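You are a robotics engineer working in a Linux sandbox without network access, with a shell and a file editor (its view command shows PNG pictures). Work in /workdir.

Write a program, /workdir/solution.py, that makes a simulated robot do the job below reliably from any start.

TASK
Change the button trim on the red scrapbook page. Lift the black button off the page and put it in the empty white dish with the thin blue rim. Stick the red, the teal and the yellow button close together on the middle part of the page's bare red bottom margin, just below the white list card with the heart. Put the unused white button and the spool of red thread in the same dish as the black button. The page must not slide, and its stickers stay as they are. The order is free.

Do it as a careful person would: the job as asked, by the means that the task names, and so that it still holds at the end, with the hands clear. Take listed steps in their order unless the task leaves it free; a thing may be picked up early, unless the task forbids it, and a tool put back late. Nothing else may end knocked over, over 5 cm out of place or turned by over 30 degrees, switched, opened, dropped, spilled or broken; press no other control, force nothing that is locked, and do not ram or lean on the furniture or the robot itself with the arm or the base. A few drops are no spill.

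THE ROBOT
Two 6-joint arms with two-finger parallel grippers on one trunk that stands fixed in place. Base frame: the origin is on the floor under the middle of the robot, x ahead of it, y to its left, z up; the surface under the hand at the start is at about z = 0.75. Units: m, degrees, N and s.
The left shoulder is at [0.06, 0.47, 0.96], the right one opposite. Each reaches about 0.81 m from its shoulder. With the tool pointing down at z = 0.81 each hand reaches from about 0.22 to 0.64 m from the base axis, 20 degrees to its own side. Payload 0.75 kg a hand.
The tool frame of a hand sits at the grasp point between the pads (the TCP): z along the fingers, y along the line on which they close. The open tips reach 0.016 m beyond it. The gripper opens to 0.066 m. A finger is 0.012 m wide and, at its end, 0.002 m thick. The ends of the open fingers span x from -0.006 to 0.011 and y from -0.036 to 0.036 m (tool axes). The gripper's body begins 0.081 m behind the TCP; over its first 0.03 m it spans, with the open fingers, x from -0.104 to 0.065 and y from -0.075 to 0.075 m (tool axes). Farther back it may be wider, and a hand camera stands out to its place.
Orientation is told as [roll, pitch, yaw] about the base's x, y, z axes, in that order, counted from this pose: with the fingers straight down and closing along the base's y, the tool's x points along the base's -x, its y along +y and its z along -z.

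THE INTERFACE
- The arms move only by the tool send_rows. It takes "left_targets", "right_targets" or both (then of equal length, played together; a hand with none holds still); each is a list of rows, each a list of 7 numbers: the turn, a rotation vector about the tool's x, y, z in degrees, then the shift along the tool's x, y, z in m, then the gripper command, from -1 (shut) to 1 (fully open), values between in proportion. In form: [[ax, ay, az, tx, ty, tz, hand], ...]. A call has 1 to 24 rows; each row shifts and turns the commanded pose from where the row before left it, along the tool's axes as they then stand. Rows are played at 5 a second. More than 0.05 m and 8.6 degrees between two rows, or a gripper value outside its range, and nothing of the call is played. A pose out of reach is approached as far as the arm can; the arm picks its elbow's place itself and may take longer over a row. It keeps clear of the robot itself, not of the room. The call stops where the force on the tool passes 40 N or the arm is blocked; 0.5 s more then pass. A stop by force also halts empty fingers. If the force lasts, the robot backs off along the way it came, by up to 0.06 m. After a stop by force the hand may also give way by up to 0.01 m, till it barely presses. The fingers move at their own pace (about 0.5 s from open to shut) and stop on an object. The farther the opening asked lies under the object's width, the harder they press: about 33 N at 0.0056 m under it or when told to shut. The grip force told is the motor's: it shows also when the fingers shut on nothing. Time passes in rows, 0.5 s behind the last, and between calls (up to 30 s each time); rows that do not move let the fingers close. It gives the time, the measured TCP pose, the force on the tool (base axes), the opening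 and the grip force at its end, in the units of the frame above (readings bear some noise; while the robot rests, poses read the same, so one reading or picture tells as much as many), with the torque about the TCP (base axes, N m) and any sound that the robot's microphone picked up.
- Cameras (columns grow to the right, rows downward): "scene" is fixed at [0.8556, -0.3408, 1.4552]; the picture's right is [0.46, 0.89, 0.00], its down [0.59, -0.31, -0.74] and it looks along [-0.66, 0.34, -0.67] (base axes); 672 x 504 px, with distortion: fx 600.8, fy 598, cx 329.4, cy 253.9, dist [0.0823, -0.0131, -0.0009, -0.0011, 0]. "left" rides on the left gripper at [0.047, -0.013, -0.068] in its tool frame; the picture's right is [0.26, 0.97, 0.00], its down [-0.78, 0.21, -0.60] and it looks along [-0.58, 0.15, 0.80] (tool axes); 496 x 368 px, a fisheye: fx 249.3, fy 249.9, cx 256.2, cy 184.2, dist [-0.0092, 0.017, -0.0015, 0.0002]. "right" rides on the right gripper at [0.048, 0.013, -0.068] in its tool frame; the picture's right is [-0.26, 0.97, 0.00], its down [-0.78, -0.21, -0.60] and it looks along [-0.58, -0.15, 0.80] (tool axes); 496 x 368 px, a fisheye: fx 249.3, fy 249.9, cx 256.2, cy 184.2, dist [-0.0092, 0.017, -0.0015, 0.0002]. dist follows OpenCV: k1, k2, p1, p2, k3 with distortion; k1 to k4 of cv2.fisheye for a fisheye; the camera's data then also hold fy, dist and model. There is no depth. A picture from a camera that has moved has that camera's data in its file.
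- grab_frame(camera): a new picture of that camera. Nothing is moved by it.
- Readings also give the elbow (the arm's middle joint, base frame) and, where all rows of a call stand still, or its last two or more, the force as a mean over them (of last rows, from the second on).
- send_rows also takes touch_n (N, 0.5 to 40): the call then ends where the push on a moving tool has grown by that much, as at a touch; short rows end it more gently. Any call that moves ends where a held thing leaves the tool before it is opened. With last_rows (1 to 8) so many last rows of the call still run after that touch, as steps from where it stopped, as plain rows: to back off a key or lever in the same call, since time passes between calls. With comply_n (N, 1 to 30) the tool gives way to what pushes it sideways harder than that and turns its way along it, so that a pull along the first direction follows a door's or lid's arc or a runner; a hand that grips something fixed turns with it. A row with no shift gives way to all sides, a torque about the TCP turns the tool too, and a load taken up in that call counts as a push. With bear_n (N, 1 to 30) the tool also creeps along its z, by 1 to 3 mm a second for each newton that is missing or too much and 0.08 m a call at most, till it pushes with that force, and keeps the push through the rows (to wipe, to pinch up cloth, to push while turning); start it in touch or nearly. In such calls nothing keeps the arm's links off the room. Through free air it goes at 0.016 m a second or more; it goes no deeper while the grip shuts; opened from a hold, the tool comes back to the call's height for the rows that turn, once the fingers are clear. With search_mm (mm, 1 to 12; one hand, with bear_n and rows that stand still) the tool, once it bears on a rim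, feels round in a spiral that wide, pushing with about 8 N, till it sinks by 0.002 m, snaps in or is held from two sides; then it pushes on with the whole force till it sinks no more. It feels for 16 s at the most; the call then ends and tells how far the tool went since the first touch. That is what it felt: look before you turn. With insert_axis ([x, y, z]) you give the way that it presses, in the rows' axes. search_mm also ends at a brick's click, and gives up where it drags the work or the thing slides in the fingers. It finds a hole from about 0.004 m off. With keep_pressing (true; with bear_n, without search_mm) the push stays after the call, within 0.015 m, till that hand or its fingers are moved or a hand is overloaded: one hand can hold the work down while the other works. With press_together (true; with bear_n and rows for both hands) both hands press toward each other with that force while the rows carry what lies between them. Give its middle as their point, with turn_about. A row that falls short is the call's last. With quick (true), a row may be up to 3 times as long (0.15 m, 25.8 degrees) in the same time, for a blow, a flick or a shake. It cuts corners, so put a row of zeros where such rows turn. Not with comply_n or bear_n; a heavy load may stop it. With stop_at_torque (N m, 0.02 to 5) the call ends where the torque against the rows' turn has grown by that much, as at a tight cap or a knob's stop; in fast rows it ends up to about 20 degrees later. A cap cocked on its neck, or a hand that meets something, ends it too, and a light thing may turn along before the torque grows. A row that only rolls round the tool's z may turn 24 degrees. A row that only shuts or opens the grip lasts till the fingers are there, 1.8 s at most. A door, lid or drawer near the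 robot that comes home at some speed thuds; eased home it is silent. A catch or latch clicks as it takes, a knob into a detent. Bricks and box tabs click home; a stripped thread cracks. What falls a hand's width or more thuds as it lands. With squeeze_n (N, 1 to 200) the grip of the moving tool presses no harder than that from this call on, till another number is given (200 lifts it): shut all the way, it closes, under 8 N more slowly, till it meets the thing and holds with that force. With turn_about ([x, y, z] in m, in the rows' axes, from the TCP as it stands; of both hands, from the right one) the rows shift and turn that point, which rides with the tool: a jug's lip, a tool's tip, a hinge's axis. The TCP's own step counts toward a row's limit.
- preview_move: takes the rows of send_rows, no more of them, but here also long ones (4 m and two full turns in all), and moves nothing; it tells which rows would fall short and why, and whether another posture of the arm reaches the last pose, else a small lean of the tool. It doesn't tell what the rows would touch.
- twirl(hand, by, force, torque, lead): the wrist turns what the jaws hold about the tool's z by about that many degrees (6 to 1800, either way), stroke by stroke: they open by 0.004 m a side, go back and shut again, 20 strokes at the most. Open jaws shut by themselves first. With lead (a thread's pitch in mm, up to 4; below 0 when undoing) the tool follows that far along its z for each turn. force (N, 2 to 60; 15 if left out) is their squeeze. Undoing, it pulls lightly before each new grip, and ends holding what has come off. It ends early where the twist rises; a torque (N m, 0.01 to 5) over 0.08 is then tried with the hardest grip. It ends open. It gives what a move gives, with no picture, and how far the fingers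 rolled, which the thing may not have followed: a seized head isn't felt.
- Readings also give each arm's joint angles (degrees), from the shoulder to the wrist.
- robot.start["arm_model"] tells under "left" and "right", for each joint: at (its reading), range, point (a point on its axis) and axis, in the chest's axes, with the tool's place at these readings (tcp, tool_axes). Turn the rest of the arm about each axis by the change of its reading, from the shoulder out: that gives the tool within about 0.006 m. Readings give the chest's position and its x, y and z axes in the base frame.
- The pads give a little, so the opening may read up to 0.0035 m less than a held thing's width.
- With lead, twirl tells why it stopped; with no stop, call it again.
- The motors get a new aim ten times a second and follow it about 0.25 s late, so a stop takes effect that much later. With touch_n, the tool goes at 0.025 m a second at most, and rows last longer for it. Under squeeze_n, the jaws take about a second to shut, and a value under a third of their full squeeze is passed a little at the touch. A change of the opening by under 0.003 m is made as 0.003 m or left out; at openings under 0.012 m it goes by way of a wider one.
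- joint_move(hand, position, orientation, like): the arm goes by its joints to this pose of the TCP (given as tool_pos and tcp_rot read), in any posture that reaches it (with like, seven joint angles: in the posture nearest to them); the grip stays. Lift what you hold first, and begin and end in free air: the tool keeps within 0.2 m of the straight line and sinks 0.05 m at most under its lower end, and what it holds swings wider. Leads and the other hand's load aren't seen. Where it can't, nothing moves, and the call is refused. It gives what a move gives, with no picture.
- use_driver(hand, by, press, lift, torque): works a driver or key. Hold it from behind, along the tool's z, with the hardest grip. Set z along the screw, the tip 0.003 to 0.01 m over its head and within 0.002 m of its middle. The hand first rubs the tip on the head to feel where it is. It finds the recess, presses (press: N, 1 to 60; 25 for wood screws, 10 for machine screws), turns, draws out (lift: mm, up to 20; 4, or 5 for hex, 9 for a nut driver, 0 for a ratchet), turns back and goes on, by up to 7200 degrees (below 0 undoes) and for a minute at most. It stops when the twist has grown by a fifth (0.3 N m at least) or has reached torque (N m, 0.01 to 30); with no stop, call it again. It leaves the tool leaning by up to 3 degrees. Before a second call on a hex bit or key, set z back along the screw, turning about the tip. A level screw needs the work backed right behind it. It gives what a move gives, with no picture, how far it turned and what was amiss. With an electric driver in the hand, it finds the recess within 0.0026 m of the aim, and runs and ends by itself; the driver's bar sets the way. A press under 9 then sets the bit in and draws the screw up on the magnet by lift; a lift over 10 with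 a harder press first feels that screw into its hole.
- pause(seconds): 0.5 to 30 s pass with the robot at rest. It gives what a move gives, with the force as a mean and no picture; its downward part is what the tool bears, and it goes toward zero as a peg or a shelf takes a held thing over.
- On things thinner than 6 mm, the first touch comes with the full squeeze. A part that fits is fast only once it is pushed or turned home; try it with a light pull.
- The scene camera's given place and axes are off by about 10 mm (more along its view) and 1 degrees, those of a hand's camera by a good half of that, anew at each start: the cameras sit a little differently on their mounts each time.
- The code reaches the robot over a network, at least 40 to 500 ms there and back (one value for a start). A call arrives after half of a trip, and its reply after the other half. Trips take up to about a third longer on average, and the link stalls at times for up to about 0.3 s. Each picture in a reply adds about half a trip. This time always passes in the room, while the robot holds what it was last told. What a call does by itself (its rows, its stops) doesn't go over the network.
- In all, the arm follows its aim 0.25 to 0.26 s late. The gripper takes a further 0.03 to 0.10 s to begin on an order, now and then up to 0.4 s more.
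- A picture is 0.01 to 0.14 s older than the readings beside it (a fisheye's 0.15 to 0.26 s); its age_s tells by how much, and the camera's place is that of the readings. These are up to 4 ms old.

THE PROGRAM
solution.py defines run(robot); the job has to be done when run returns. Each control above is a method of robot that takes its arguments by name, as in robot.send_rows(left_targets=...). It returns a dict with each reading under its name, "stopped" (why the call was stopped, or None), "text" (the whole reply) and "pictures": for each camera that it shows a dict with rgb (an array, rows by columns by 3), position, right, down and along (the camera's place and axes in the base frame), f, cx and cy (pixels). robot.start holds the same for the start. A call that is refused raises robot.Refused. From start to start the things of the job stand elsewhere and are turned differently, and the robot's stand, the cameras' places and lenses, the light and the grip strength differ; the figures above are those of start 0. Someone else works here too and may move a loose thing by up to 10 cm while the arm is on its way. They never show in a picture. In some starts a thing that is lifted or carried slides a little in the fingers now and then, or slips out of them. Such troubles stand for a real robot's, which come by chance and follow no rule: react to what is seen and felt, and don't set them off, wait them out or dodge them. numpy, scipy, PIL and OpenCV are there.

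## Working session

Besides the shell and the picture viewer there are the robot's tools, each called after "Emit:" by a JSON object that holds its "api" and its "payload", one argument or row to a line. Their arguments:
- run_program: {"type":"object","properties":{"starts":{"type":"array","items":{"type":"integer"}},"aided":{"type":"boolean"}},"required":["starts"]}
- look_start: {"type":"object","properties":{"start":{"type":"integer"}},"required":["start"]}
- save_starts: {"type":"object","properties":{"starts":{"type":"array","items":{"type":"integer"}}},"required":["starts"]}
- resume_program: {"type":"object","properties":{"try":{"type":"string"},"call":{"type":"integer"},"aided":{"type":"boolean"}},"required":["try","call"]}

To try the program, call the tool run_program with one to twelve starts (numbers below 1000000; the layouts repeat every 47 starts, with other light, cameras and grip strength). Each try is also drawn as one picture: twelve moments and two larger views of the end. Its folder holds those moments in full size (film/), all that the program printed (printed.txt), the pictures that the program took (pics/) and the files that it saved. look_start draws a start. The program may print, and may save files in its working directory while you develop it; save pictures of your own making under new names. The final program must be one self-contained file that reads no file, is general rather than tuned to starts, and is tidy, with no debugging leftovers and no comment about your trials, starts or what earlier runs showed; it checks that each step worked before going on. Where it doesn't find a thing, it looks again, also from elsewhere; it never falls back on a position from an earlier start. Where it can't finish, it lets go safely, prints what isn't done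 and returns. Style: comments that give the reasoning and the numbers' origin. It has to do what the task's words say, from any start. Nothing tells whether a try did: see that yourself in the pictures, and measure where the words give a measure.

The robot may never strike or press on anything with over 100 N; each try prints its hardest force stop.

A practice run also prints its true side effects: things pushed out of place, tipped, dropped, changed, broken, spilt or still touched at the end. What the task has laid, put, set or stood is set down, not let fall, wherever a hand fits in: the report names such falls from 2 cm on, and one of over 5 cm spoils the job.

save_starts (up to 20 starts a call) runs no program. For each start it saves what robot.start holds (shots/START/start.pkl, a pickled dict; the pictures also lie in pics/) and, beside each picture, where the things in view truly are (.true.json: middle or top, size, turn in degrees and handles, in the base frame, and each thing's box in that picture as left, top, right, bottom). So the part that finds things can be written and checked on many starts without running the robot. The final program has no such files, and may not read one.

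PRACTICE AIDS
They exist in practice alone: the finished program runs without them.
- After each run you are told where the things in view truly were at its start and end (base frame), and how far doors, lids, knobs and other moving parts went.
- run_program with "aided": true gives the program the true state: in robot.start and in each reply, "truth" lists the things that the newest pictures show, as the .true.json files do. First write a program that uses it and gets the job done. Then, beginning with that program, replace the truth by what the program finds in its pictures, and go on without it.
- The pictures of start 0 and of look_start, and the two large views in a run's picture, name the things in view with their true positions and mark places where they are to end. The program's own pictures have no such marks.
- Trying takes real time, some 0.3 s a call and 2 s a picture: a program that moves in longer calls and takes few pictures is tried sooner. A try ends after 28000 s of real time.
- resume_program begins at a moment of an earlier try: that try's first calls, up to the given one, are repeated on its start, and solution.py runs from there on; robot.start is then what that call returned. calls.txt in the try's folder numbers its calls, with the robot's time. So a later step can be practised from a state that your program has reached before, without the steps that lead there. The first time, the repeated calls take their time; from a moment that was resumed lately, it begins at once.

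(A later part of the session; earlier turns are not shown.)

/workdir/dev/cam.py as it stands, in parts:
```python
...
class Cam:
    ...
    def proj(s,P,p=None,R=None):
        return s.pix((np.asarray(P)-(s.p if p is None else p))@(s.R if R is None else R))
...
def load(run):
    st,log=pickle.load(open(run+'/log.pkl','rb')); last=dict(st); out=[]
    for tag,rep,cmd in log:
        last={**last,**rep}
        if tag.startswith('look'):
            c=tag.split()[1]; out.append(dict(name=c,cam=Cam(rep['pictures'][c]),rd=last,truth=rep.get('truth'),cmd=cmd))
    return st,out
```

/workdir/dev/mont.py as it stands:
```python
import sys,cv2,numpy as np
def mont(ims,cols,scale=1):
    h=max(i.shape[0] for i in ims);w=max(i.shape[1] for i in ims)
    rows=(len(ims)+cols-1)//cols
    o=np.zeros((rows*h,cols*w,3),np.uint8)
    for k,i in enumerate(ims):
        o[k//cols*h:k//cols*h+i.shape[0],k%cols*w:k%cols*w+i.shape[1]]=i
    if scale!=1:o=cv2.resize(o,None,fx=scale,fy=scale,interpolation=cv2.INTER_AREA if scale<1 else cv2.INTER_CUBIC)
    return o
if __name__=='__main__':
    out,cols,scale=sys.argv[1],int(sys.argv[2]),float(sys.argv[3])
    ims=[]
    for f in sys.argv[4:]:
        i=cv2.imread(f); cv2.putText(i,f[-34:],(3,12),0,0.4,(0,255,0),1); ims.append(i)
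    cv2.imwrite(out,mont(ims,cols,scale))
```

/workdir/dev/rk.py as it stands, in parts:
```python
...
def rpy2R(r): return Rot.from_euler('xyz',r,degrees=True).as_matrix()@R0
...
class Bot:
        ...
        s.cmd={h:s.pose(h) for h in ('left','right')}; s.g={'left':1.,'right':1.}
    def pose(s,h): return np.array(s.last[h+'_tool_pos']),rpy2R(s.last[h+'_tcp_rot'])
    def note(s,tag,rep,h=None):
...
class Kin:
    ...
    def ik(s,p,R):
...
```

```bash
cd /workdir; cat > /tmp/t.py <<'E'
import sys; sys.path.insert(0,'dev')
from cam import *
from rk import *
import matplotlib; matplotlib.use('Agg'); import matplotlib.pyplot as plt
fig,ax=plt.subplots(2,3,figsize=(13,7))
for run in ['runs/005_start0','runs/005_start17']:
  st,log=pickle.load(open(run+'/log.pkl','rb'))
  for h in ['left','right']:
    k=Kin(st,h); prev=None; D=[]
    for tag,rep,cmd in log:
        if h+'_tool_pos' not in rep: continue
        p,R=cmd[h]
        if prev is not None and np.linalg.norm(p-prev[0])>0.01:
            qc=k.ik(p,R); qm=k.ik(np.array(rep[h+'_tool_pos']),rpy2R(rep[h+'_tcp_rot']))
            qb=k.ik(p+(prev[0]-p)*0.1,R@Rot.from_rotvec(0.1*Rot.from_matrix(R.T@prev[1]).as_rotvec()).as_matrix())
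            D.append(((qc-qb)*10,qc-qm))
        prev=(p,R)
    D=np.array(D)
    for j in range(6): ax.flat[j].plot(D[:,0,j],D[:,1,j],'.',label=run[-3:]+h); ax.flat[j].set_title(str(j)); ax.flat[j].grid(True)
ax.flat[0].legend(); plt.tight_layout(); plt.savefig('dev/a.png',dpi=90)
E
python3 /tmp/t.py
```

```text
Traceback (most recent call last):
  File "/tmp/t.py", line 4, in <module>
    import matplotlib; matplotlib.use('Agg'); import matplotlib.pyplot as plt
    ^^^^^^^^^^^^^^^^^
ModuleNotFoundError: No module named 'matplotlib'
```

View /workdir/dev/a.png

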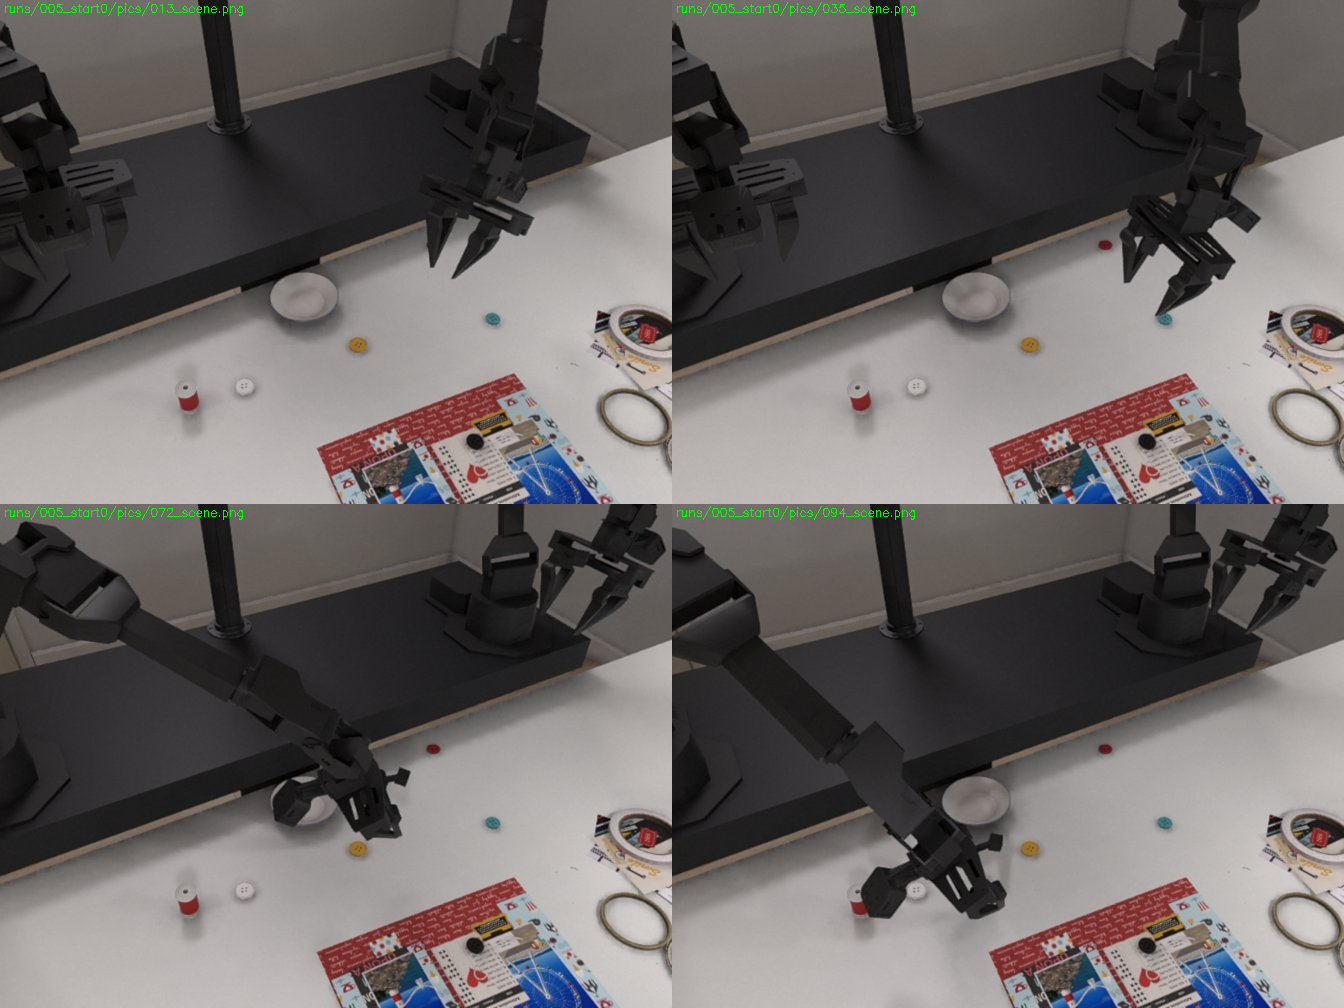

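```bash
cd /workdir; cat > /tmp/t.py <<'E'
import sys; sys.path.insert(0,'dev')
from cam import *
from rk import *
for run in ['runs/005_start0','runs/005_start17']:
  st,log=pickle.load(open(run+'/log.pkl','rb'))
  for h in ['left','right']:
    k=Kin(st,h); prev=None; D=[]
    for tag,rep,cmd in log:
        if h+'_tool_pos' not in rep: continue
        p,R=cmd[h]
        if prev is not None and np.linalg.norm(p-prev[0])>0.01:
            qc=k.ik(p,R); qm=k.ik(np.array(rep[h+'_tool_pos']),rpy2R(rep[h+'_tcp_rot']))
            qb=k.ik(p+(prev[0]-p)*0.1,R@Rot.from_rotvec(0.1*Rot.from_matrix(R.T@prev[1]).as_rotvec()).as_matrix())
            D.append(((qc-qb)*10,qc-qm))
        prev=(p,R)
    D=np.array(D)
    print(run,h,' | '.join('%.2f(%.2f) %.2f(%.2f)'%(D[D[:,0,j]>2,1,j].mean(),D[D[:,0,j]>2,1,j].std(),D[D[:,0,j]<-2,1,j].mean(),D[D[:,0,j]<-2,1,j].std()) for j in range(6)))
E
python3 /tmp/t.py
```

```text
runs/005_start0 left 0.12(0.09) -0.13(0.22) | 0.08(0.78) -1.77(0.38) | 0.51(0.23) -0.12(0.35) | 0.01(0.22) -0.29(0.22) | -0.15(0.23) -0.64(0.27) | 0.13(0.23) -0.31(0.27)
runs/005_start0 right 0.25(0.18) -0.05(0.12) | 0.03(0.53) -1.89(0.54) | 0.49(0.20) -0.10(0.60) | -0.23(0.46) -0.43(0.30) | -0.00(0.32) -0.45(0.34) | 0.41(0.35) 0.10(0.36)
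runs/005_start17 left 0.02(0.13) -0.09(0.11) | 0.44(0.81) -1.54(0.40) | 0.38(0.17) -0.48(0.46) | 0.03(0.36) -0.42(0.22) | 0.06(0.24) -0.33(0.36) | 0.18(0.36) -0.25(0.38)
runs/005_start17 right 0.13(0.12) -0.11(0.13) | 0.37(0.58) -1.49(0.21) | 0.43(0.11) -0.42(0.38) | 0.14(0.55) -0.07(0.25) | 0.24(0.24) -0.33(0.16) | 0.30(0.20) -0.17(0.51)
```

```bash
cd /workdir; cat > /tmp/t.py <<'E'
import sys; sys.path.insert(0,'dev')
from cam import *
from rk import *
from mont import mont
ims=[]
for run in ['runs/005_start0','runs/005_start17']:
  st,V=load(run)
  for h in ['left','right']:
    W=[v for v in V if v['name']==h and v['rd'][h+'_finger_gap']>0.065]
    im=np.percentile([v['cam'].rgb for v in W],70,axis=0)
    im=(255*(im/255)**0.6).astype(np.uint8)
    v=W[0]; c=v['cam']; tp=np.array(v['rd'][h+'_tool_pos']); tR=rpy2R(v['rd'][h+'_tcp_rot'])
    big=cv2.resize(im[85:235,115:395],None,fx=3.5,fy=3.5,interpolation=cv2.INTER_CUBIC)
    for P in [[x,y,0.016] for x in(-0.006,0.006) for y in(-0.033,0.033)]+[[0,0,0]]:
        u=(c.proj(tp+tR@P)-[115,85]+0.5)*3.5
        cv2.circle(big,(int(u[0]),int(u[1])),3,(255,0,0),-1)
    ims.append(big[...,::-1])
cv2.imwrite('dev/a.png',mont(ims,2))
E
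python3 /tmp/t.py
```

```text
(no output)
```

View /workdir/dev/a.png

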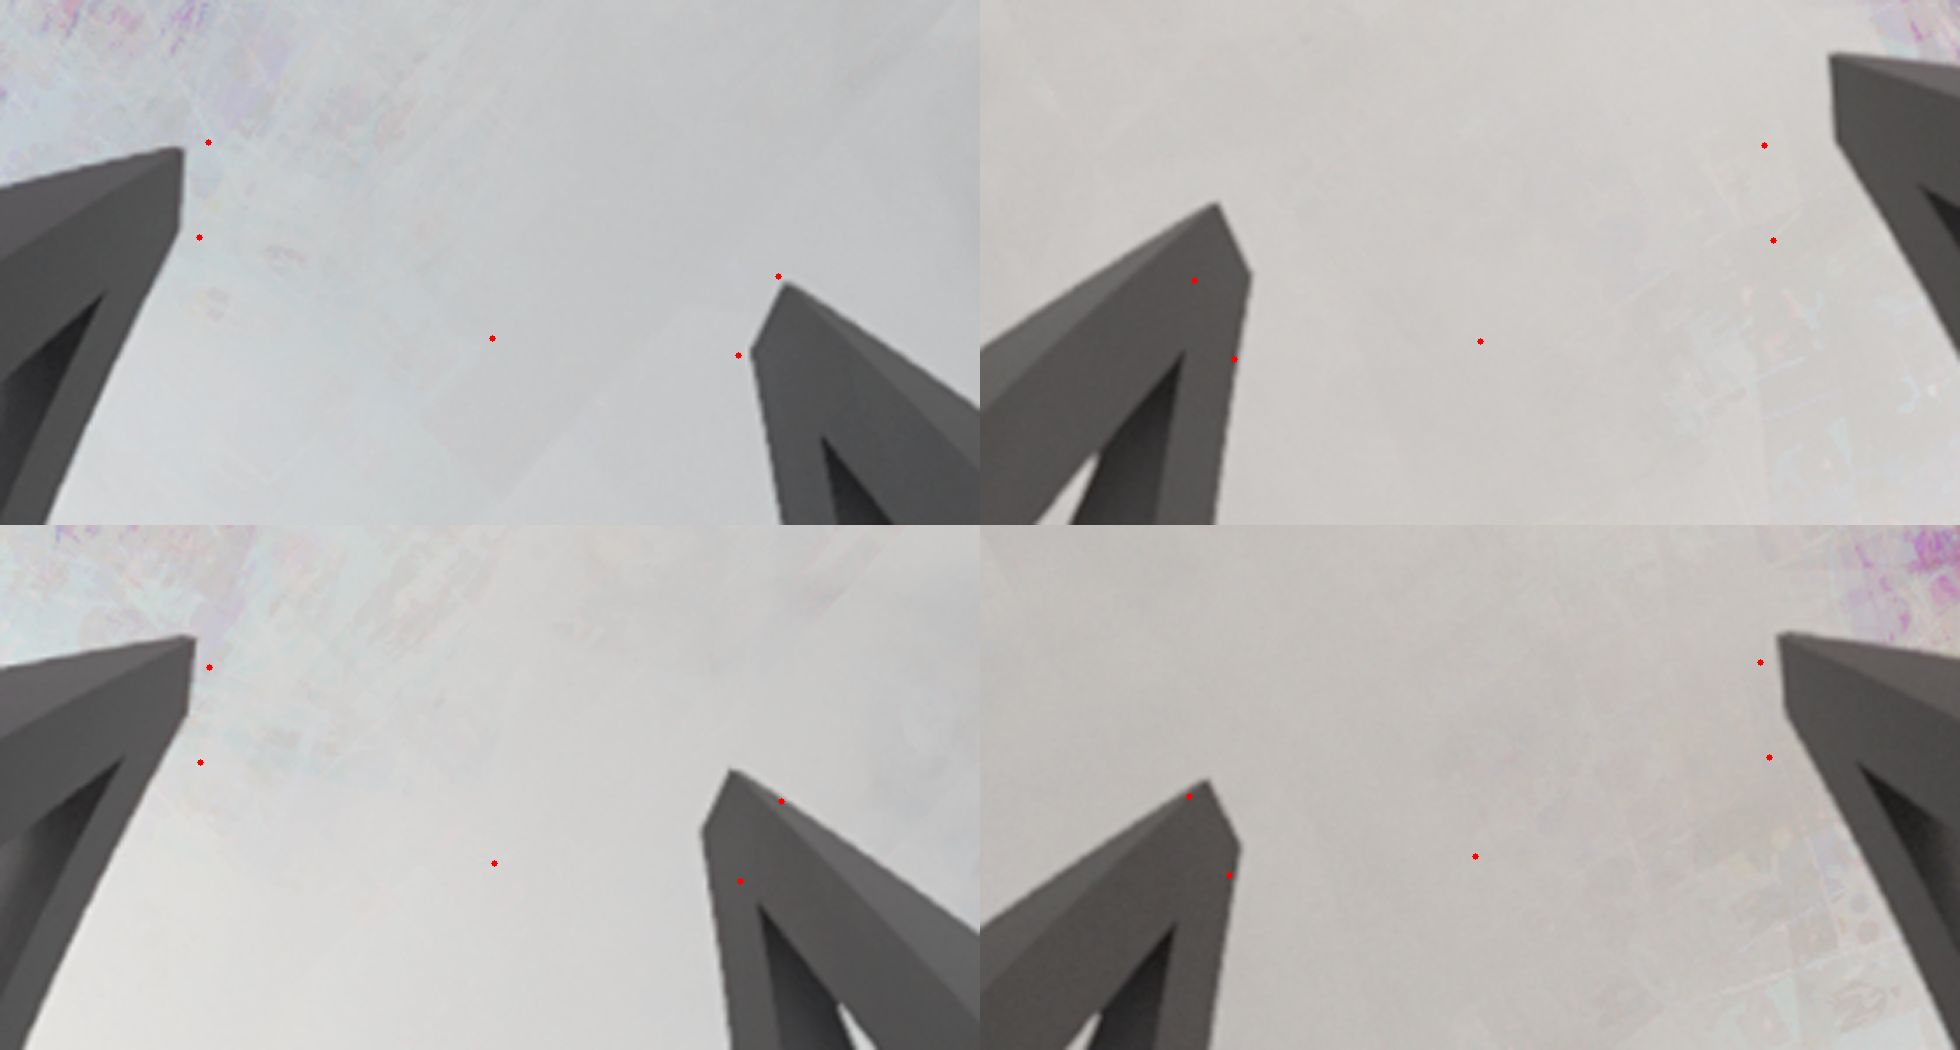

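```bash
cd /workdir; cat > dev/fing.py <<'E'
import sys; sys.path.insert(0,'dev')
from cam import *
from rk import *
from scipy.ndimage import map_coordinates as mc, gaussian_filter as gf
S=[] # (group, gray, cam in tool frame, gap)
def add(grp,im,c,rd,h):
    tp=np.array(rd[h+'_tool_pos']); tR=rpy2R(rd[h+'_tcp_rot'])
    S.append((grp,im.astype(float).max(2),c,(c.p-tp)@tR,tR.T@c.R,rd[h+'_finger_gap']))
g=0
for run in ['runs/005_start0','runs/005_start17']:
  st,V=load(run)
  for h in ['left','right']:
    W=[v for v in V if v['name']==h and v['rd'][h+'_finger_gap']>0.065]
    add(g,np.percentile([v['cam'].rgb for v in W],70,axis=0),W[0]['cam'],W[0]['rd'],h)
    for v in V:
        if v['name']==h and 0.008<v['rd'][h+'_finger_gap']<0.065: add(g,v['cam'].rgb,v['cam'],v['rd'],h)
    g+=1
for s in range(1,30):
    if s==17: continue
    st=pickle.load(open(f'shots/{s}/start.pkl','rb'))
    for h in ['left','right']: add(g,st['pictures'][h]['rgb'],Cam(st['pictures'][h]),st,h); g+=1
G=g
# A_far, A_tip, T+, T-, C_far (mm; y beyond half gap)
M0=np.array([[11,14,-8],[6,1.5,16],[6,0,16],[-5,0,16],[-8,0,-15.]])
def samples(M,gap):
    P=[];D=[]
    for sg in(1,-1):
        m=M*1e-3*[1,sg,1]+[0,sg*gap/2,0]
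        for a,b,n in((0,1,10),(2,3,6),(3,4,12)):
            t=np.linspace(0.15,0.85 if n==6 else 0.92,n)[:,None]; P.append(m[a]+t*(m[b]-m[a])); D.append(np.tile((m[b]-m[a])*sg,(n,1)))
    return np.vstack(P),np.vstack(D)
def pr(s,M,x):
    _,im,c,p,R,gap=s; P,D=samples(M,gap); p=p+x[:3]*1e-3; R=Rot.from_rotvec(np.radians(x[3:6])).as_matrix()@R
    u=c.proj(P,p,R); d=c.proj(P+D*0.01,p,R)-u; d/=np.linalg.norm(d,axis=1)[:,None]
    return u,np.column_stack([-d[:,1],d[:,0]])
def val(im,u): return mc(im,[u[...,1],u[...,0]],order=1,mode='nearest')
X=np.zeros((G,6)); M=M0.copy()
u,n=pr(S[0],M,np.array([3,1,3,0,0,0.])); sgn=np.sign((val(S[0][1],u+5*n)-val(S[0][1],u-5*n)).mean()); print(sgn)
for g in range(G):
    s=[s for s in S if s[0]==g][0]; im=gf(np.minimum(s[1],100),1.5); best=(-1e9,)
    for z in(-9,-4.5,0,4.5,9):
        u,n=pr(s,M,np.array([0,0,z,0,0,0.]))
        for dx in range(-36,37,2):
            sh=np.array([[dx,dy] for dy in range(-36,37,2)])[:,None]
            sc=(sgn*(val(im,u+sh+3*n)-val(im,u+sh-3*n))).mean(1); i=sc.argmax()
            if sc[i]>best[0]: best=(sc[i],z,u+sh[i])
    X[g,:3]=least_squares(lambda x:(pr(s,M,np.r_[x,0,0,0])[0]-best[2]).ravel(),np.zeros(3)).x
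for it in range(7):
    O=[]; w=[8,6,4,3,3,2,2][it]
    for s in S:
        u,n=pr(s,M,X[s[0]]); t=np.arange(-w,w+.01,0.1); im=gf(s[1],0.7)
        L=lambda o:val(im,u[:,None]+(t[None,:,None]+o)*n[:,None])
        gr=sgn*(L(0.7)-L(-0.7)); i=gr.argmax(1); ok=(gr.max(1)>12)&(L(-sgn*3)[np.arange(len(u)),i]<70)&(i>0)&(i<len(t)-1)
        O.append((u+t[i][:,None]*n,n,ok))
    def f(z):
        Mm=M0+z[:15].reshape(5,3); Xx=z[15:].reshape(-1,6)
        return np.concatenate([((pr(s,Mm,Xx[s[0]])[0]-o)*n).sum(1)*ok/0.5 for s,(o,n,ok) in zip(S,O)]+[z[:15]/np.array([8,8,.01,3,3,.3,3,3,.3,3,3,.3,8,8,.01]),(Xx/[4,4,4,.5,.5,.5]).ravel()])
    from scipy.optimize._numdiff import approx_derivative
    import scipy.sparse as sp
    z=np.r_[(M-M0).ravel(),X.ravel()]; Sp=np.zeros((56*len(S)+len(z),len(z)),bool); Sp[:56*len(S),:15]=1
    for i,s in enumerate(S): Sp[56*i:56*i+56,15+6*s[0]:21+6*s[0]]=1
    Sp[56*len(S):]=np.eye(len(z))
    for _ in range(3):
        r=f(z); Jm=approx_derivative(f,z,method='2-point',sparsity=sp.csr_matrix(Sp)).toarray(); wt=1/(1+(r/max(1.5,8-2*it))**2); wt[56*len(S):]=1
        z-=np.linalg.solve(Jm.T@(wt[:,None]*Jm),Jm.T@(wt*r))
    M=M0+z[:15].reshape(5,3); X=z[15:].reshape(-1,6); r=f(z)[:56*len(S)]; print(np.median(abs(r[r!=0]))*0.5,(r!=0).mean())
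print(M); print(X[:4]); print(X.mean(0),X.std(0),abs(X).max(0))
E
python3 dev/fing.py
```

```text
1.0
0.17870289313433885 0.9468984962406015
0.15226137698269482 0.9647556390977443
0.14755751189024666 0.9694548872180451
0.13949247210084292 0.9708646616541353
0.14149233500230582 0.9708646616541353
0.12758296264881175 0.9699248120300752
0.1180949490008438 0.9696898496240601
[[ 13.46  11.76  -8.  ]
 [  8.42   1.97  16.01]
 [  5.81   0.07  16.06]
 [ -1.27  -0.04  15.86]
 [-12.24   2.98 -15.  ]]
[[ 1.32  2.59  3.34  0.29  0.41  1.  ]
 [-5.44 -6.17  1.84  0.49 -0.69  0.85]
 [ 3.39  4.08 -8.94  0.19  0.23 -0.45]
 [ 0.16 -2.52 -2.24 -0.39  0.65  1.02]]
[-0.17  0.04  0.22 -0.05 -0.01  0.02] [4.33 3.66 5.56 0.33 0.26 0.45] [11.66  7.38 14.89  1.03  0.69  1.48]
```

```bash
cd /workdir; mkdir -p src; cat > src/1_geom.py <<'E'
"""Change the button trim on a scrapbook page.

The arms' readings are a centimetre and some degrees off, so the program first calibrates joints and
cameras against the print on the page and against its own fingertips. Each thing is then taken and set
down under the eye of the hand's camera, with the fingers leaning away from the shoulder: upright they
do not reach the page. Units: metres, degrees, newtons; base frame unless told otherwise.
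"""
import itertools

import cv2
import numpy as np
from scipy import ndimage
from scipy.optimize import least_squares
from scipy.spatial.transform import Rotation

TABLE = 0.75                    # the work surface, as given
PRINT_Z = TABLE + 0.001         # the photos and cards on the page lie up to 2 mm above it
UP = np.array([0.0, 0.0, 1.0])

# Outline of a finger's end in the tool frame, with y counted outward from the pad: far end and near end of
# the back's edge, the two corners of the tip, far end of the pad's edge. Measured in the hand cameras.
FINGER = np.array([[13.46, 11.76, -8.0], [8.42, 1.97, 16.0], [5.81, 0.07, 16.06],
                   [-1.27, -0.04, 15.86], [-12.24, 2.98, -15.0]]) / 1000
TIP = np.array([-0.0013, 0.0, 0.016])   # between the two tip corners that are lowest when the hand leans
FULL_GAP = 0.066


class Trouble(Exception):
    """A step did not work out; the text says what was seen."""


# ---------------------------------------------------------------- geometry

def turn(axis, degrees):
    """Rotation matrix about x, y or z (axis 0, 1 or 2)."""
    c, s = np.cos(np.radians(degrees)), np.sin(np.radians(degrees))
    i, j = (axis + 1) % 3, (axis + 2) % 3
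    m = np.eye(3)
    m[i, i], m[i, j], m[j, i], m[j, j] = c, -s, s, c
    return m


def twist(vector):
    """Rotation matrix of a rotation vector in degrees."""
    return cv2.Rodrigues(np.radians(np.asarray(vector, float)))[0]


def unit(degrees):
    """Level unit vector(s) of a compass direction."""
    return np.stack([np.cos(np.radians(degrees)), np.sin(np.radians(degrees))], -1)


def bearing(vector):
    return np.degrees(np.arctan2(vector[1], vector[0]))


def wrap(degrees):
    return (degrees + 180) % 360 - 180


def at(xy, z):
    """Point(s) above xy at height z."""
    xy = np.asarray(xy, float)[..., :2]
    return np.concatenate([xy, np.broadcast_to(z, xy.shape[:-1])[..., None]], -1)


def apart(a, b):
    """Level distance."""
    return np.linalg.norm(np.asarray(a)[..., :2] - np.asarray(b)[..., :2], axis=-1)


def leaning(heading, tilt):
    """Tool axes with the fingers pointing tilt degrees off the vertical toward heading.

    The jaws close level, across the heading, and the hand's camera is on top: at a tilt of 29 degrees it
    looks straight down on the fingertips.
    """
    return turn(2, heading) @ turn(1, -tilt) @ np.diag([1.0, -1.0, -1.0])


class Chain:
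    """Kinematics of one arm. Joints: swing, lift, elbow bend, forearm roll, wrist bend, hand roll."""

    TOOL = turn(1, 90)      # tool axes in the forearm's frame with a straight wrist

    def __init__(self, start, side):
        model = start["arm_model"][side]
        points = np.array(model["point"])
        self.shoulder = points[1] + start["chest position"]
        self.upper = np.linalg.norm(points[3] - points[1])
        self.fore = np.linalg.norm(points[5] - points[3])
        self.hand = np.linalg.norm(model["tcp"] - points[5])

    def forward(self, q):
        swing = turn(2, q[0])
        forearm = swing @ turn(1, q[2] - q[1])
        axes = forearm @ turn(0, q[3]) @ turn(1, q[4]) @ turn(0, q[5]) @ self.TOOL
        elbow = self.shoulder + self.upper * (swing @ turn(1, -q[1]))[:, 0]
        return elbow + self.fore * forearm[:, 0] + self.hand * axes[:, 2], axes

    def inverse(self, position, axes):
        """Joints with the elbow up and the wrist bent down; beyond reach the elbow comes out straight."""
        wrist = position - self.hand * axes[:, 2] - self.shoulder
        span, a, b = np.linalg.norm(wrist), self.upper, self.fore
        bend = np.arccos(np.clip((span ** 2 - a * a - b * b) / (2 * a * b), -1, 1))
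        lift = np.degrees(np.arcsin(wrist[2] / span) + np.arctan2(b * np.sin(bend), a + b * np.cos(bend)))
        swing, bend = bearing(wrist), np.degrees(bend)
        m = (turn(2, swing) @ turn(1, bend - lift)).T @ axes @ self.TOOL.T
        wrist_joints = np.arctan2([m[1, 0], np.hypot(m[0, 1], m[0, 2]), m[0, 1]], [-m[2, 0], m[0, 0], m[0, 2]])
        return np.r_[swing, lift, bend, np.degrees(wrist_joints)]


# ---------------------------------------------------------------- cameras

def sample(image, pixels):
    """Image values (all channels) at fractional pixels of any shape."""
    flat = np.nan_to_num(pixels).astype(np.float32)
    rows = flat.reshape(-1, flat.shape[-2], 2)
    values = cv2.remap(image, rows, None, cv2.INTER_LINEAR, borderMode=cv2.BORDER_CONSTANT)
    return values.reshape(pixels.shape[:-1] + image.shape[2:])


class View:
    """A picture with its lens. Its pose follows the owner's calibration (an Arm or the SceneCamera)."""

    def __init__(self, picture, owner, q=None, gap=None):
        self.rgb = np.asarray(picture["rgb"], np.float32)
        self.focal = np.array([picture["f"], picture.get("fy", picture["f"])])
        self.middle = np.array([picture["cx"], picture["cy"]])
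        self.dist = np.array(picture.get("dist", np.zeros(5)), float)
        self.fisheye = picture.get("model") == "fisheye"
        self.owner, self.q, self.gap = owner, q, gap
        self.features = None
        self.place()
        self.valid = self.usable_pixels()

    def place(self):
        self.position, self.axes = self.owner.camera_pose(self.q, self.owner.errors)

    def pixels(self, rays):
        """Pixels of directions given in the camera's axes."""
        d, across = self.dist, np.hypot(rays[..., 0], rays[..., 1]) + 1e-12
        angle = np.arctan2(across, rays[..., 2])
        if self.fisheye:
            t = np.minimum(angle, 1.6) ** 2
            flat = rays[..., :2] * (angle * (1 + t * (d[0] + t * (d[1] + t * (d[2] + t * d[3])))) / across)[..., None]
        else:
            radius = np.tan(np.minimum(angle, 0.9))     # the lens formula holds only near the picture
            x, y, t = rays[..., 0] * radius / across, rays[..., 1] * radius / across, radius ** 2
            k = 1 + t * (d[0] + t * (d[1] + t * d[4]))
            flat = np.stack([x * k + 2 * d[2] * x * y + d[3] * (t + 2 * x * x),
                             y * k + d[2] * (t + 2 * y * y) + 2 * d[3] * x * y], -1)
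        return flat * self.focal + self.middle

    def project(self, points):
        return self.pixels((points - self.position) @ self.axes)

    def usable_pixels(self):
        """1 where the picture shows the room: not the fingers, nor the fisheye's dark corners."""
        valid = np.zeros(self.rgb.shape[:2], np.float32)
        valid[2:-2, 2:-2] = 1
        if self.q is None:
            return valid
        rows, columns = np.indices(valid.shape)
        valid[np.hypot(columns - self.middle[0], rows - self.middle[1]) > 1.04 * self.focal[0]] = 0
        position, axes = self.owner.mount(self.owner.errors)
        bulk = np.vstack([[[0.02, 0.05, -0.05], [0.03, 0.03, -0.035]], FINGER, [[-0.03, 0.004, -0.07], [-0.03, 0.08, -0.07]]])
        for side in (1, -1):
            corners = (bulk + [0, self.gap / 2, 0]) * [1, side, 1]
            outline = np.concatenate([np.linspace(a, b, 8) for a, b in zip(corners, np.roll(corners, -1, 0))])
            outline = np.round(self.pixels((outline - position) @ axes)).astype(np.int32)
            cv2.fillPoly(valid, [outline], 0)
            cv2.polylines(valid, [outline], True, 0, 5)
        return valid

    def colours(self, points):
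        """Colours at points in the room, and whether the picture shows each."""
        pixels = self.project(points)
        return sample(self.rgb, pixels), sample(self.valid, pixels) > 0.99


class Grid:
    """A square patch of the table as an image: rows run along x, columns along y."""

    def __init__(self, middle, half, step):
        self.step, self.corner = step, np.asarray(middle)[:2] - half
        count = np.round(2 * np.broadcast_to(half, 2) / step).astype(int) + 1
        self.xy = self.corner + step * np.moveaxis(np.indices(count), 0, -1)

    def picture(self, view, z):
        """What the view shows of the level plane at height z, as seen from straight above."""
        return view.colours(at(self.xy, z))


def picture_pose(picture):
    axes = np.column_stack([picture["right"], picture["down"], picture["along"]])
    return np.array(picture["position"], float), Rotation.from_matrix(axes).as_matrix()


class SceneCamera:
    """The fixed camera; errors are its shift (mm) and its turn (degrees) from the given pose."""

    SPREAD = np.array([10, 10, 10, 1, 1, 1.0])      # as given for this camera

    def __init__(self, picture):
        self.position, self.axes = picture_pose(picture)
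        self.errors = np.zeros(6)

    def camera_pose(self, _, errors):
        return self.position + errors[:3] / 1000, twist(errors[3:]) @ self.axes
E
cat > src/3_calib.py <<'E'
# ---------------------------------------------------------------- calibration

def finger_outline(view, errors):
    """Pixels along the edges of both open fingers, and the normals that point off them."""
    position, axes = view.owner.mount(errors)
    pixels, normals = [], []
    for side in (1, -1):
        corners = (FINGER + [0, view.gap / 2, 0]) * [1, side, 1]
        for first, count in ((0, 10), (2, 6), (3, 12)):
            a, b = corners[first], corners[first + 1]
            points = a + np.linspace(0.15, 0.85, count)[:, None] * (b - a)
            edge = view.pixels((points - position) @ axes)
            along = np.gradient(edge, axis=0) * side
            pixels.append(edge)
            normals.append(along[:, ::-1] * [-1, 1] / np.linalg.norm(along, axis=1)[:, None])
    return np.vstack(pixels), np.vstack(normals)


def find_fingers(views):
    """Find the open fingers' edges in one hand's pictures and fit the camera's mount to them.

    Returns the misfit (pixels) as a function of that arm's errors.
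    """
    view, arm = views[0], views[0].owner
    # The background changes from picture to picture and is mostly light; the black fingers stay.
    light = np.percentile([v.rgb.max(2) for v in views], 75, axis=0).astype(np.float32)
    light = np.minimum(light / np.median(light[:80, 150:350]), 0.8)
    blurred = cv2.GaussianBlur(light, (0, 0), 1.5)
    # The mount is off by up to 15 mm, which is 40 pixels at the fingertips: first a plain search.
    shifts = np.array(list(itertools.product(range(-44, 45, 2), repeat=2)))[:, None]
    best = []
    for depth in range(-16, 17, 4):
        edge, normals = finger_outline(view, np.r_[np.zeros(8), depth, 0, 0, 0])
        step = (sample(blurred, edge + shifts + 3 * normals) - sample(blurred, edge + shifts - 3 * normals)).mean(1)
        best.append((step.max(), edge + shifts[step.argmax()]))
    contrast, found = max(best, key=lambda entry: entry[0])
    if contrast < 0.15:
        raise Trouble(f"the {arm.side} camera does not show its fingers")

    def with_mount(mount):
        return np.r_[arm.errors[:6], mount, np.zeros(6 - len(mount))]

    mount = least_squares(lambda m: (finger_outline(view, with_mount(m))[0] - found).ravel(), np.zeros(3)).x
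    mount = np.r_[mount, 0, 0, 0]
    sharp = cv2.GaussianBlur(light, (0, 0), 0.7)
    for width in (5, 3, 2):
        edge, normals = finger_outline(view, with_mount(mount))
        offsets = np.arange(-width, width + 0.01, 0.1)
        across = edge[:, None] + offsets[:, None] * normals[:, None]
        step = sample(sharp, across + 0.7 * normals[:, None]) - sample(sharp, across - 0.7 * normals[:, None])
        found = edge + offsets[step.argmax(1)][:, None] * normals

        def misfit(errors, found=found, normals=normals):
            return ((finger_outline(view, errors)[0] - found) * normals).sum(1)

        mount = least_squares(lambda m: np.r_[misfit(with_mount(m)) / 0.5, m / arm.SPREAD[6:]], mount, loss="soft_l1").x
    arm.errors = with_mount(mount)
    return misfit


class Calibration:
    """Fits the joints' offsets and the cameras' mounts so that all pictures agree on the flat page."""

    def __init__(self, owners):
        self.owners, self.views, self.pairs, self.fingers = owners, [], [], {}
        self.sift = cv2.SIFT_create(1500, contrastThreshold=0.02)

    def describe(self, view, page):
        """Features of the page's print: their places on the table, their rays and their descriptors."""
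        grid = Grid(page.middle, 0.21, 0.0007)
        rgb, valid = grid.picture(view, PRINT_Z)
        valid &= page.covers(grid.xy, 0.02)
        mask = cv2.erode(valid.astype(np.uint8), np.ones((15, 15), np.uint8))
        points, descriptors = self.sift.detectAndCompute(rgb.mean(2).astype(np.uint8), mask)
        if len(points) < 20:
            return None
        xy = grid.corner + grid.step * np.array([point.pt[::-1] for point in points])
        rays = (at(xy, PRINT_Z) - view.position) @ view.axes
        return xy, rays / np.linalg.norm(rays, axis=1)[:, None], descriptors

    @staticmethod
    def match(a, b):
        """Rays of the same spots of print in two views, or None."""
        pairs = np.array([(m.queryIdx, m.trainIdx) for m, second in cv2.BFMatcher().knnMatch(a[2], b[2], k=2)
                          if m.distance < 0.75 * second.distance and apart(a[0][m.queryIdx], b[0][m.trainIdx]) < 0.07])
        if len(pairs) < 20:
            return None
        _, agree = cv2.findHomography(a[0][pairs[:, 0]] * 1000, b[0][pairs[:, 1]] * 1000, cv2.RANSAC, 1.0)
        if agree is None or agree.sum() < 20:
            return None
        pairs = pairs[agree[:, 0] > 0]
        pairs = pairs[np.linspace(0, len(pairs) - 1, min(len(pairs), 50)).astype(int)]
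        return a[1][pairs[:, 0]], b[1][pairs[:, 1]]

    def add(self, view, page):
        view.features = self.describe(view, page)
        if view.features is None:
            return
        for other in self.views:
            rays = self.match(view.features, other.features)
            if rays is not None:
                self.pairs.append((view, other, *rays))
        self.views.append(view)

    def links(self, owner):
        """How many pairs of this owner's own views share print."""
        return sum(a.owner is owner and b.owner is owner for a, b, _, _ in self.pairs)

    def misfit(self, vector):
        errors = dict(zip(self.owners, np.split(vector, np.cumsum([len(o.errors) for o in self.owners])[:-1])))
        poses = {view: view.owner.camera_pose(view.q, errors[view.owner]) for view in self.views}
        parts = []
        for a, b, rays_a, rays_b in self.pairs:
            spots, ranges = [], []
            for (position, axes), rays in ((poses[a], rays_a), (poses[b], rays_b)):
                rays = rays @ axes.T
                ranges.append((PRINT_Z - position[2]) / rays[:, 2])
                spots.append(position[:2] + ranges[-1][:, None] * rays[:, :2])
            # A spot is good to about a pixel in either picture, counting its unknown height.
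            noise = np.hypot(ranges[0] / a.focal[0], ranges[1] / b.focal[0])
            parts.append(((spots[0] - spots[1]) / noise[:, None]).ravel())
        parts += [misfit(errors[arm]) / 0.3 for arm, misfit in self.fingers.items()]
        return np.concatenate(parts + [errors[owner] / owner.SPREAD for owner in self.owners])

    def solve(self):
        vector = np.concatenate([owner.errors for owner in self.owners])
        vector = least_squares(self.misfit, vector, loss="soft_l1", max_nfev=25, ftol=1e-5).x
        for owner in self.owners:
            owner.errors, vector = vector[:len(owner.errors)], vector[len(owner.errors):]
        for view in self.views:
            view.place()
E
cat > src/2_arm.py <<'E'
# ---------------------------------------------------------------- the arms

class Arm:
    """One arm with its camera. Joint vectors q are as read; points and axes are true, by the calibration.

    errors: six joint offsets (degrees), then the camera's shift (mm) and turn (degrees) on its mount.
    """

    SPREAD = np.array([1.5, 1, 1, 2.5, 2, 2, 5, 5, 5, 0.4, 0.4, 0.5])

    def __init__(self, robot, side):
        self.robot, self.side, self.chain = robot, side, Chain(robot.start, side)
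        self.outward = 1 if side == "left" else -1
        self.errors = np.zeros(12)
        self.read(robot.start)
        position, axes = self.chain.forward(self.q)
        camera, camera_axes = picture_pose(robot.start["pictures"][side])
        self.given_mount = (camera - position) @ axes, axes.T @ camera_axes
        self.command = self.q.copy()
        self.opening = FULL_GAP

    def read(self, reply):
        # The pose is told ten times finer than the joint angles, so the joints are taken from it.
        roll, pitch, yaw = reply[self.side + "_tcp_rot"]
        axes = turn(2, yaw) @ turn(1, pitch) @ turn(0, roll) @ np.diag([-1.0, 1.0, -1.0])
        self.q = self.chain.inverse(np.array(reply[self.side + "_tool_pos"]), axes)
        self.gap = reply[self.side + "_finger_gap"]
        self.force = np.array(reply[self.side + "_ft_force"])

    def mount(self, errors):
        return self.given_mount[0] + errors[6:9] / 1000, twist(errors[9:]) @ self.given_mount[1]

    def camera_pose(self, q, errors):
        position, axes = self.chain.forward(q + errors[:6])
        shift, mount_axes = self.mount(errors)
        return position + axes @ shift, axes @ mount_axes

    def pose(self, q=None):
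        """The true place of the fingertips and the tool's true axes."""
        position, axes = self.chain.forward((self.q if q is None else q) + self.errors[:6])
        return position + axes @ TIP, axes

    @property
    def tip(self):
        return self.pose()[0]

    def joints(self, tip, axes):
        return self.chain.inverse(tip - axes @ TIP, axes) - self.errors[:6]

    def look(self):
        picture = self.robot.grab_frame(camera=self.side)["pictures"][self.side]
        return View(picture, self, self.q.copy(), self.gap)

    def play(self, path, rests=2, **options):
        """Command a list of joint vectors, a row each, then some rows of rest."""
        grip = float(np.clip(2 * self.opening / FULL_GAP - 1, -1, 1))
        rows, (position, axes) = [], self.chain.forward(self.command)
        for q in path:
            next_position, next_axes = self.chain.forward(q)
            rows.append([*Rotation.from_matrix(axes.T @ next_axes).as_rotvec(degrees=True).tolist(),
                         *((next_position - position) @ axes).tolist(), grip])
            position, axes = next_position, next_axes
        rows += [[0.0] * 6 + [grip]] * rests
        for first in range(0, len(rows), 24):
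            reply = self.robot.send_rows(**{self.side + "_targets": rows[first:first + 24]}, **options)
            self.read(reply)
            if reply["stopped"] or "out of reach" in reply["text"]:
                self.command = self.q.copy()    # the robot takes its command back to where the hand got
                return reply["stopped"] or "out of reach"
        if len(path):
            self.command = np.array(path[-1])
        return None

    def sweep(self, goal, step=0.025, **options):
        """Move the command to goal, evenly in the joints, by at most step and 6 degrees a row."""
        fine = np.linspace(self.command, goal, 9)
        poses = [self.chain.forward(q) for q in fine]
        shift = max(np.linalg.norm(b[0] - a[0]) for a, b in zip(poses, poses[1:]))
        angle = max(Rotation.from_matrix(a[1].T @ b[1]).magnitude() for a, b in zip(poses, poses[1:]))
        count = int(np.ceil(max(8 * shift / step, 8 * np.degrees(angle) / 6, 1)))
        return self.play(np.linspace(self.command, goal, count + 1)[1:], **options)
E
cat > /tmp/t.py <<'E'
import sys,time,pickle; sys.path.insert(0,'dev')
exec(''.join(open(f'src/{n}.py').read()+'\n' for n in ['1_geom','2_arm','3_calib']))
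from cam import Cam
np.set_printoptions(precision=2,suppress=True,linewidth=200)
V,X=pickle.load(open('dev/b1.pkl','rb'))
class Pg:
    middle=np.array([0.646,-0.02])
    def covers(s,xy,m): return (abs((xy-s.middle)@turn(2,-5)[:2,:2])<0.1525+m).all(-1)
rng=np.random.default_rng(0)
for run in ['runs/005_start0','runs/005_start17']:
  st,log=pickle.load(open(run+'/log.pkl','rb'))
  class R: start=st
  pics=[rep['pictures'][t.split()[1]] for t,rep,_ in log if t.startswith('look') and t!='look scene']
  W=[v for v in V if v['run']==run and v['name']!='scene']
  for trial in range(3):
    t0=time.time(); arms={h:Arm(R,h) for h in('left','right')}; sc=SceneCamera(st['pictures']['scene']); cal=Calibration([*arms.values(),sc])
    cal.add(View(st['pictures']['scene'],sc),Pg()); allv={}
    for h,a in arms.items():
        vs=[]
        for v,p in zip(W,pics):
            if v['name']==h and v['n']>150: a.read(v['rd']); vs.append((View(p,a,a.q.copy(),a.gap),v))
        allv[h]=vs; op=[x for x,_ in vs if x.gap>0.065]; use=[op[0]]+[op[i] for i in 1+rng.choice(len(op)-1,4,replace=False)]
        cal.fingers[a]=find_fingers(use)
        for x in use: x.place(); x.valid=x.usable_pixels(); cal.add(x,Pg())
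    cal.solve(); print(run,len(cal.pairs),round(time.time()-t0,1),np.median(abs(cal.misfit(np.concatenate([o.errors for o in cal.owners])))))
    for h,a in arms.items():
        E=[]
        for x,v in allv[h]:
            x.place(); p,Rt=v['true']; l=np.array([0,-0.01,0.09]); E.append(np.r_[(x.position+x.axes@l-p-Rt@l)*1e3,Rotation.from_matrix(x.axes@Rt.T).as_rotvec(degrees=True)])
        E=np.array(E); print('  ',h,a.errors,'| mean',E.mean(0),'std',E.std(0))
cv2.imwrite('dev/a.png',np.hstack([(x.rgb*(0.5+0.5*x.valid[...,None])+80*(1-x.valid[...,None])*[1,0,0])[...,::-1] for x in [allv['left'][7][0],allv['right'][2][0],allv['right'][5][0]] if not x.__setattr__('valid',x.usable_pixels())]))
E
python3 /tmp/t.py
```

```text
runs/005_start0 47 2.6 0.23626632617410126
   left [-0.89 -0.23 -0.29  3.94 -0.29 -2.99  1.14  2.21  3.9  -0.02  0.2   0.79] | mean [ 5.15  7.33  1.54 -0.58  0.27  0.91] std [0.69 1.04 0.6  0.1  0.05 0.05]
   right [ 0.97 -0.48 -0.96 -1.72 -1.23  0.9  -5.75 -6.88  2.09  0.62 -0.63  0.65] | mean [ 5.36  4.9   1.85 -0.51 -0.37  0.91] std [1.23 1.05 1.34 0.13 0.08 0.07]
runs/005_start0 34 2.1 0.26473801604749886
   left [-1.21  0.15  0.45  4.23 -0.95 -2.85  0.54  1.59  3.68 -0.28  0.64  0.56] | mean [ 3.02  6.39  1.29 -0.93  0.03  0.63] std [0.74 0.95 0.81 0.08 0.09 0.07]
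   right [ 1.01 -0.31 -0.64 -1.56 -1.15  0.84 -5.58 -7.51  2.13  0.31 -0.76  0.46] | mean [ 3.58  4.5   1.64 -0.74 -0.44  0.99] std [1.16 1.17 1.28 0.08 0.1  0.03]
runs/005_start0 43 2.4 0.30395743174004597
   left [-1.14 -0.11 -0.04  4.14 -0.68 -2.52  1.1   1.71  4.09 -0.23  0.18  0.6 ] | mean [ 4.07  5.96  1.29 -0.51  0.02  0.35] std [0.62 0.97 0.7  0.06 0.05 0.04]
   right [ 0.97 -0.19 -0.44 -1.42 -1.45  0.94 -5.54 -7.14  2.17  0.44 -0.83  0.63] | mean [ 4.07  4.39  2.16 -0.58 -0.28  0.63] std [1.17 1.36 1.22 0.15 0.1  0.04]
runs/005_start17 43 2.1 0.24991407943171562
   left [ 0.8  -0.03 -0.16 -0.99  1.58 -1.13  3.18  4.21 -7.92  0.12  0.09 -0.42] | mean [-1.07  4.24  0.41 -0.46  0.01  1.06] std [0.86 1.04 0.37 0.1  0.06 0.05]
   right [ 1.52 -0.24 -0.42 -2.71 -1.26 -2.28 -0.28 -1.07 -1.71  0.19  0.32  1.16] | mean [ 0.84  3.43  1.21 -0.78 -0.24  1.01] std [1.41 1.24 1.31 0.08 0.11 0.03]
runs/005_start17 46 2.5 0.2211025106975042
   left [ 0.91  0.11 -0.05 -0.92  1.31 -0.75  3.42  3.71 -7.68 -0.13 -0.14 -0.54] | mean [ 0.34  5.18  1.17 -0.34 -0.11  0.89] std [0.98 1.22 0.44 0.08 0.04 0.03]
   right [ 1.49 -0.4  -0.73 -2.95 -1.26 -2.23 -0.58 -0.33 -2.12  0.53  0.57  1.38] | mean [ 2.39  3.58  1.7  -0.51 -0.14  1.  ] std [1.45 1.05 1.37 0.12 0.09 0.07]
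runs/005_start17 52 2.7 0.1854575886632569
   left [ 0.88 -0.22 -0.66 -0.98  1.86 -0.98  3.62  3.78 -7.67 -0.07 -0.25 -0.53] | mean [ 0.32  3.99  1.21 -0.23  0.22  0.88] std [0.78 1.24 0.43 0.12 0.05 0.08]
   right [ 1.42 -0.49 -0.98 -2.68 -0.88 -2.18 -0.31 -0.76 -1.71  0.34  0.33  1.27] | mean [ 2.22  3.84  1.78 -0.67  0.05  0.91] std [1.5  0.84 1.47 0.11 0.1  0.06][ WARN:0@14.842] global loadsave.cpp:1063 imwrite_ Unsupported depth image for selected encoder is fallbacked to CV_8U.
```

View /workdir/dev/a.png

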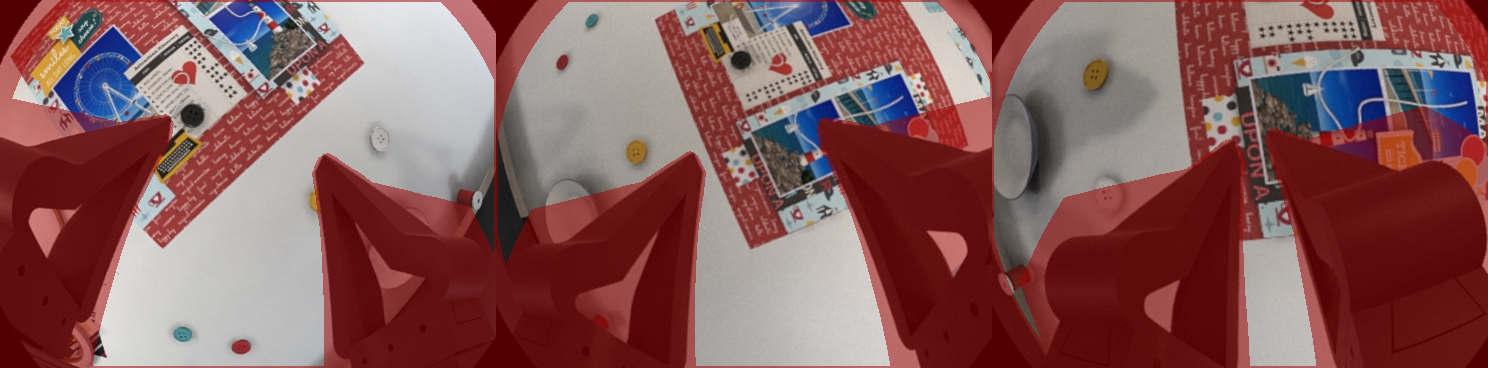

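```bash
cd /workdir; cat > /tmp/t.py <<'E'
import sys; sys.path.insert(0,'dev')
from cam import *
V,X=pickle.load(open('dev/b1.pkl','rb'))
X=X+[0.518,0.004,0]
# mosaic in page frame: u to the right, v up
a=np.radians(-95); U=np.array([np.cos(a),np.sin(a)]); Vv=np.array([-U[1],U[0]]); C=np.array([0.646,-0.02])
res=0.0004; n=850; jj,ii=np.meshgrid(np.arange(n),np.arange(n)); P=C+((jj-n/2)*res)[...,None]*U+((n/2-ii)*res)[...,None]*Vv; P=np.dstack([P,np.full((n,n),0.751)])
acc=np.zeros((n,n,3));w=np.zeros((n,n))
for v in V:
    if v['name']=='scene' or v['n']<300 or '17' in v['run']: continue
    c=v['cam']; p,R=v['true']; uv=c.proj(P,p,R).astype(np.float32); im=cv2.remap(c.rgb,uv[...,0],uv[...,1],cv2.INTER_CUBIC)
    ok=(uv[...,1]>3)&(uv[...,1]<105)&(np.linalg.norm(uv-c.c,axis=2)<245)&(uv[...,0]<493)&(uv[...,0]>2)
    ww=ok/np.linalg.norm(P-p,axis=2)**8; acc+=im*ww[...,None]; w+=ww
im=np.clip(acc/(w[...,None]+1e-9)*1.2,0,255).astype(np.uint8)[...,::-1].copy(); im2=(im*0.4).astype(np.uint8)
for x in X:
    d=x[:2]-C; col=cv2.applyColorMap(np.uint8([[np.clip((x[2]-0.748)/0.008*255,0,255)]]),cv2.COLORMAP_JET)[0,0].tolist()
    cv2.circle(im2,(int(n/2+d@U/res),int(n/2-d@Vv/res)),3,col,-1)
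def pt(u,v): return (int(n/2+u/res),int(n/2-v/res))
m=np.array([0.518,0.0045])-C; mu,mv=m@U,m@Vv; print(mu,mv,(np.array([0.571,0.025])-C)@U,(np.array([0.571,0.025])-C)@Vv)
cv2.rectangle(im,pt(mu-0.055,mv+0.022),pt(mu+0.055,mv-0.022),(0,255,0),1); cv2.rectangle(im,pt(-.1525,.1525),pt(.1525,-.1525),(0,255,0),1)
cv2.imwrite('dev/a.png',np.hstack([im,im2]))
uv=np.column_stack([(X[:,:2]-C)@U,(X[:,:2]-C)@Vv])
for name,(u0,u1,v0,v1) in dict(mL=(-.15,-.08,-.15,-.13),mM=(-.06,.03,-.15,-.11),mR=(.1,.15,-.15,-.13),card=(-.04,.02,-.1,-.01),photoL=(-.12,-.05,-.03,.05),panelR=(.05,.13,-.1,-.03),panelR2=(.05,.13,0.03,.1),top=(-.03,.03,.07,.15)).items():
    s=(uv[:,0]>u0)&(uv[:,0]<u1)&(uv[:,1]>v0)&(uv[:,1]<v1); print(name,s.sum(),np.median(X[s,2]*1000))
E
python3 /tmp/t.py
```

```text
-0.013250835031547514 -0.12964823705306106 -0.03829208070805418 -0.07863661078052561
mL 189 751.2998714030497
mM 477 750.621917995887
mR 105 749.6344978478706
card 424 751.5821351038385
photoL 496 751.7675637170532
panelR 310 753.2417413010862
panelR2 69 752.5922755224435
top 103 750.5639143409746
```

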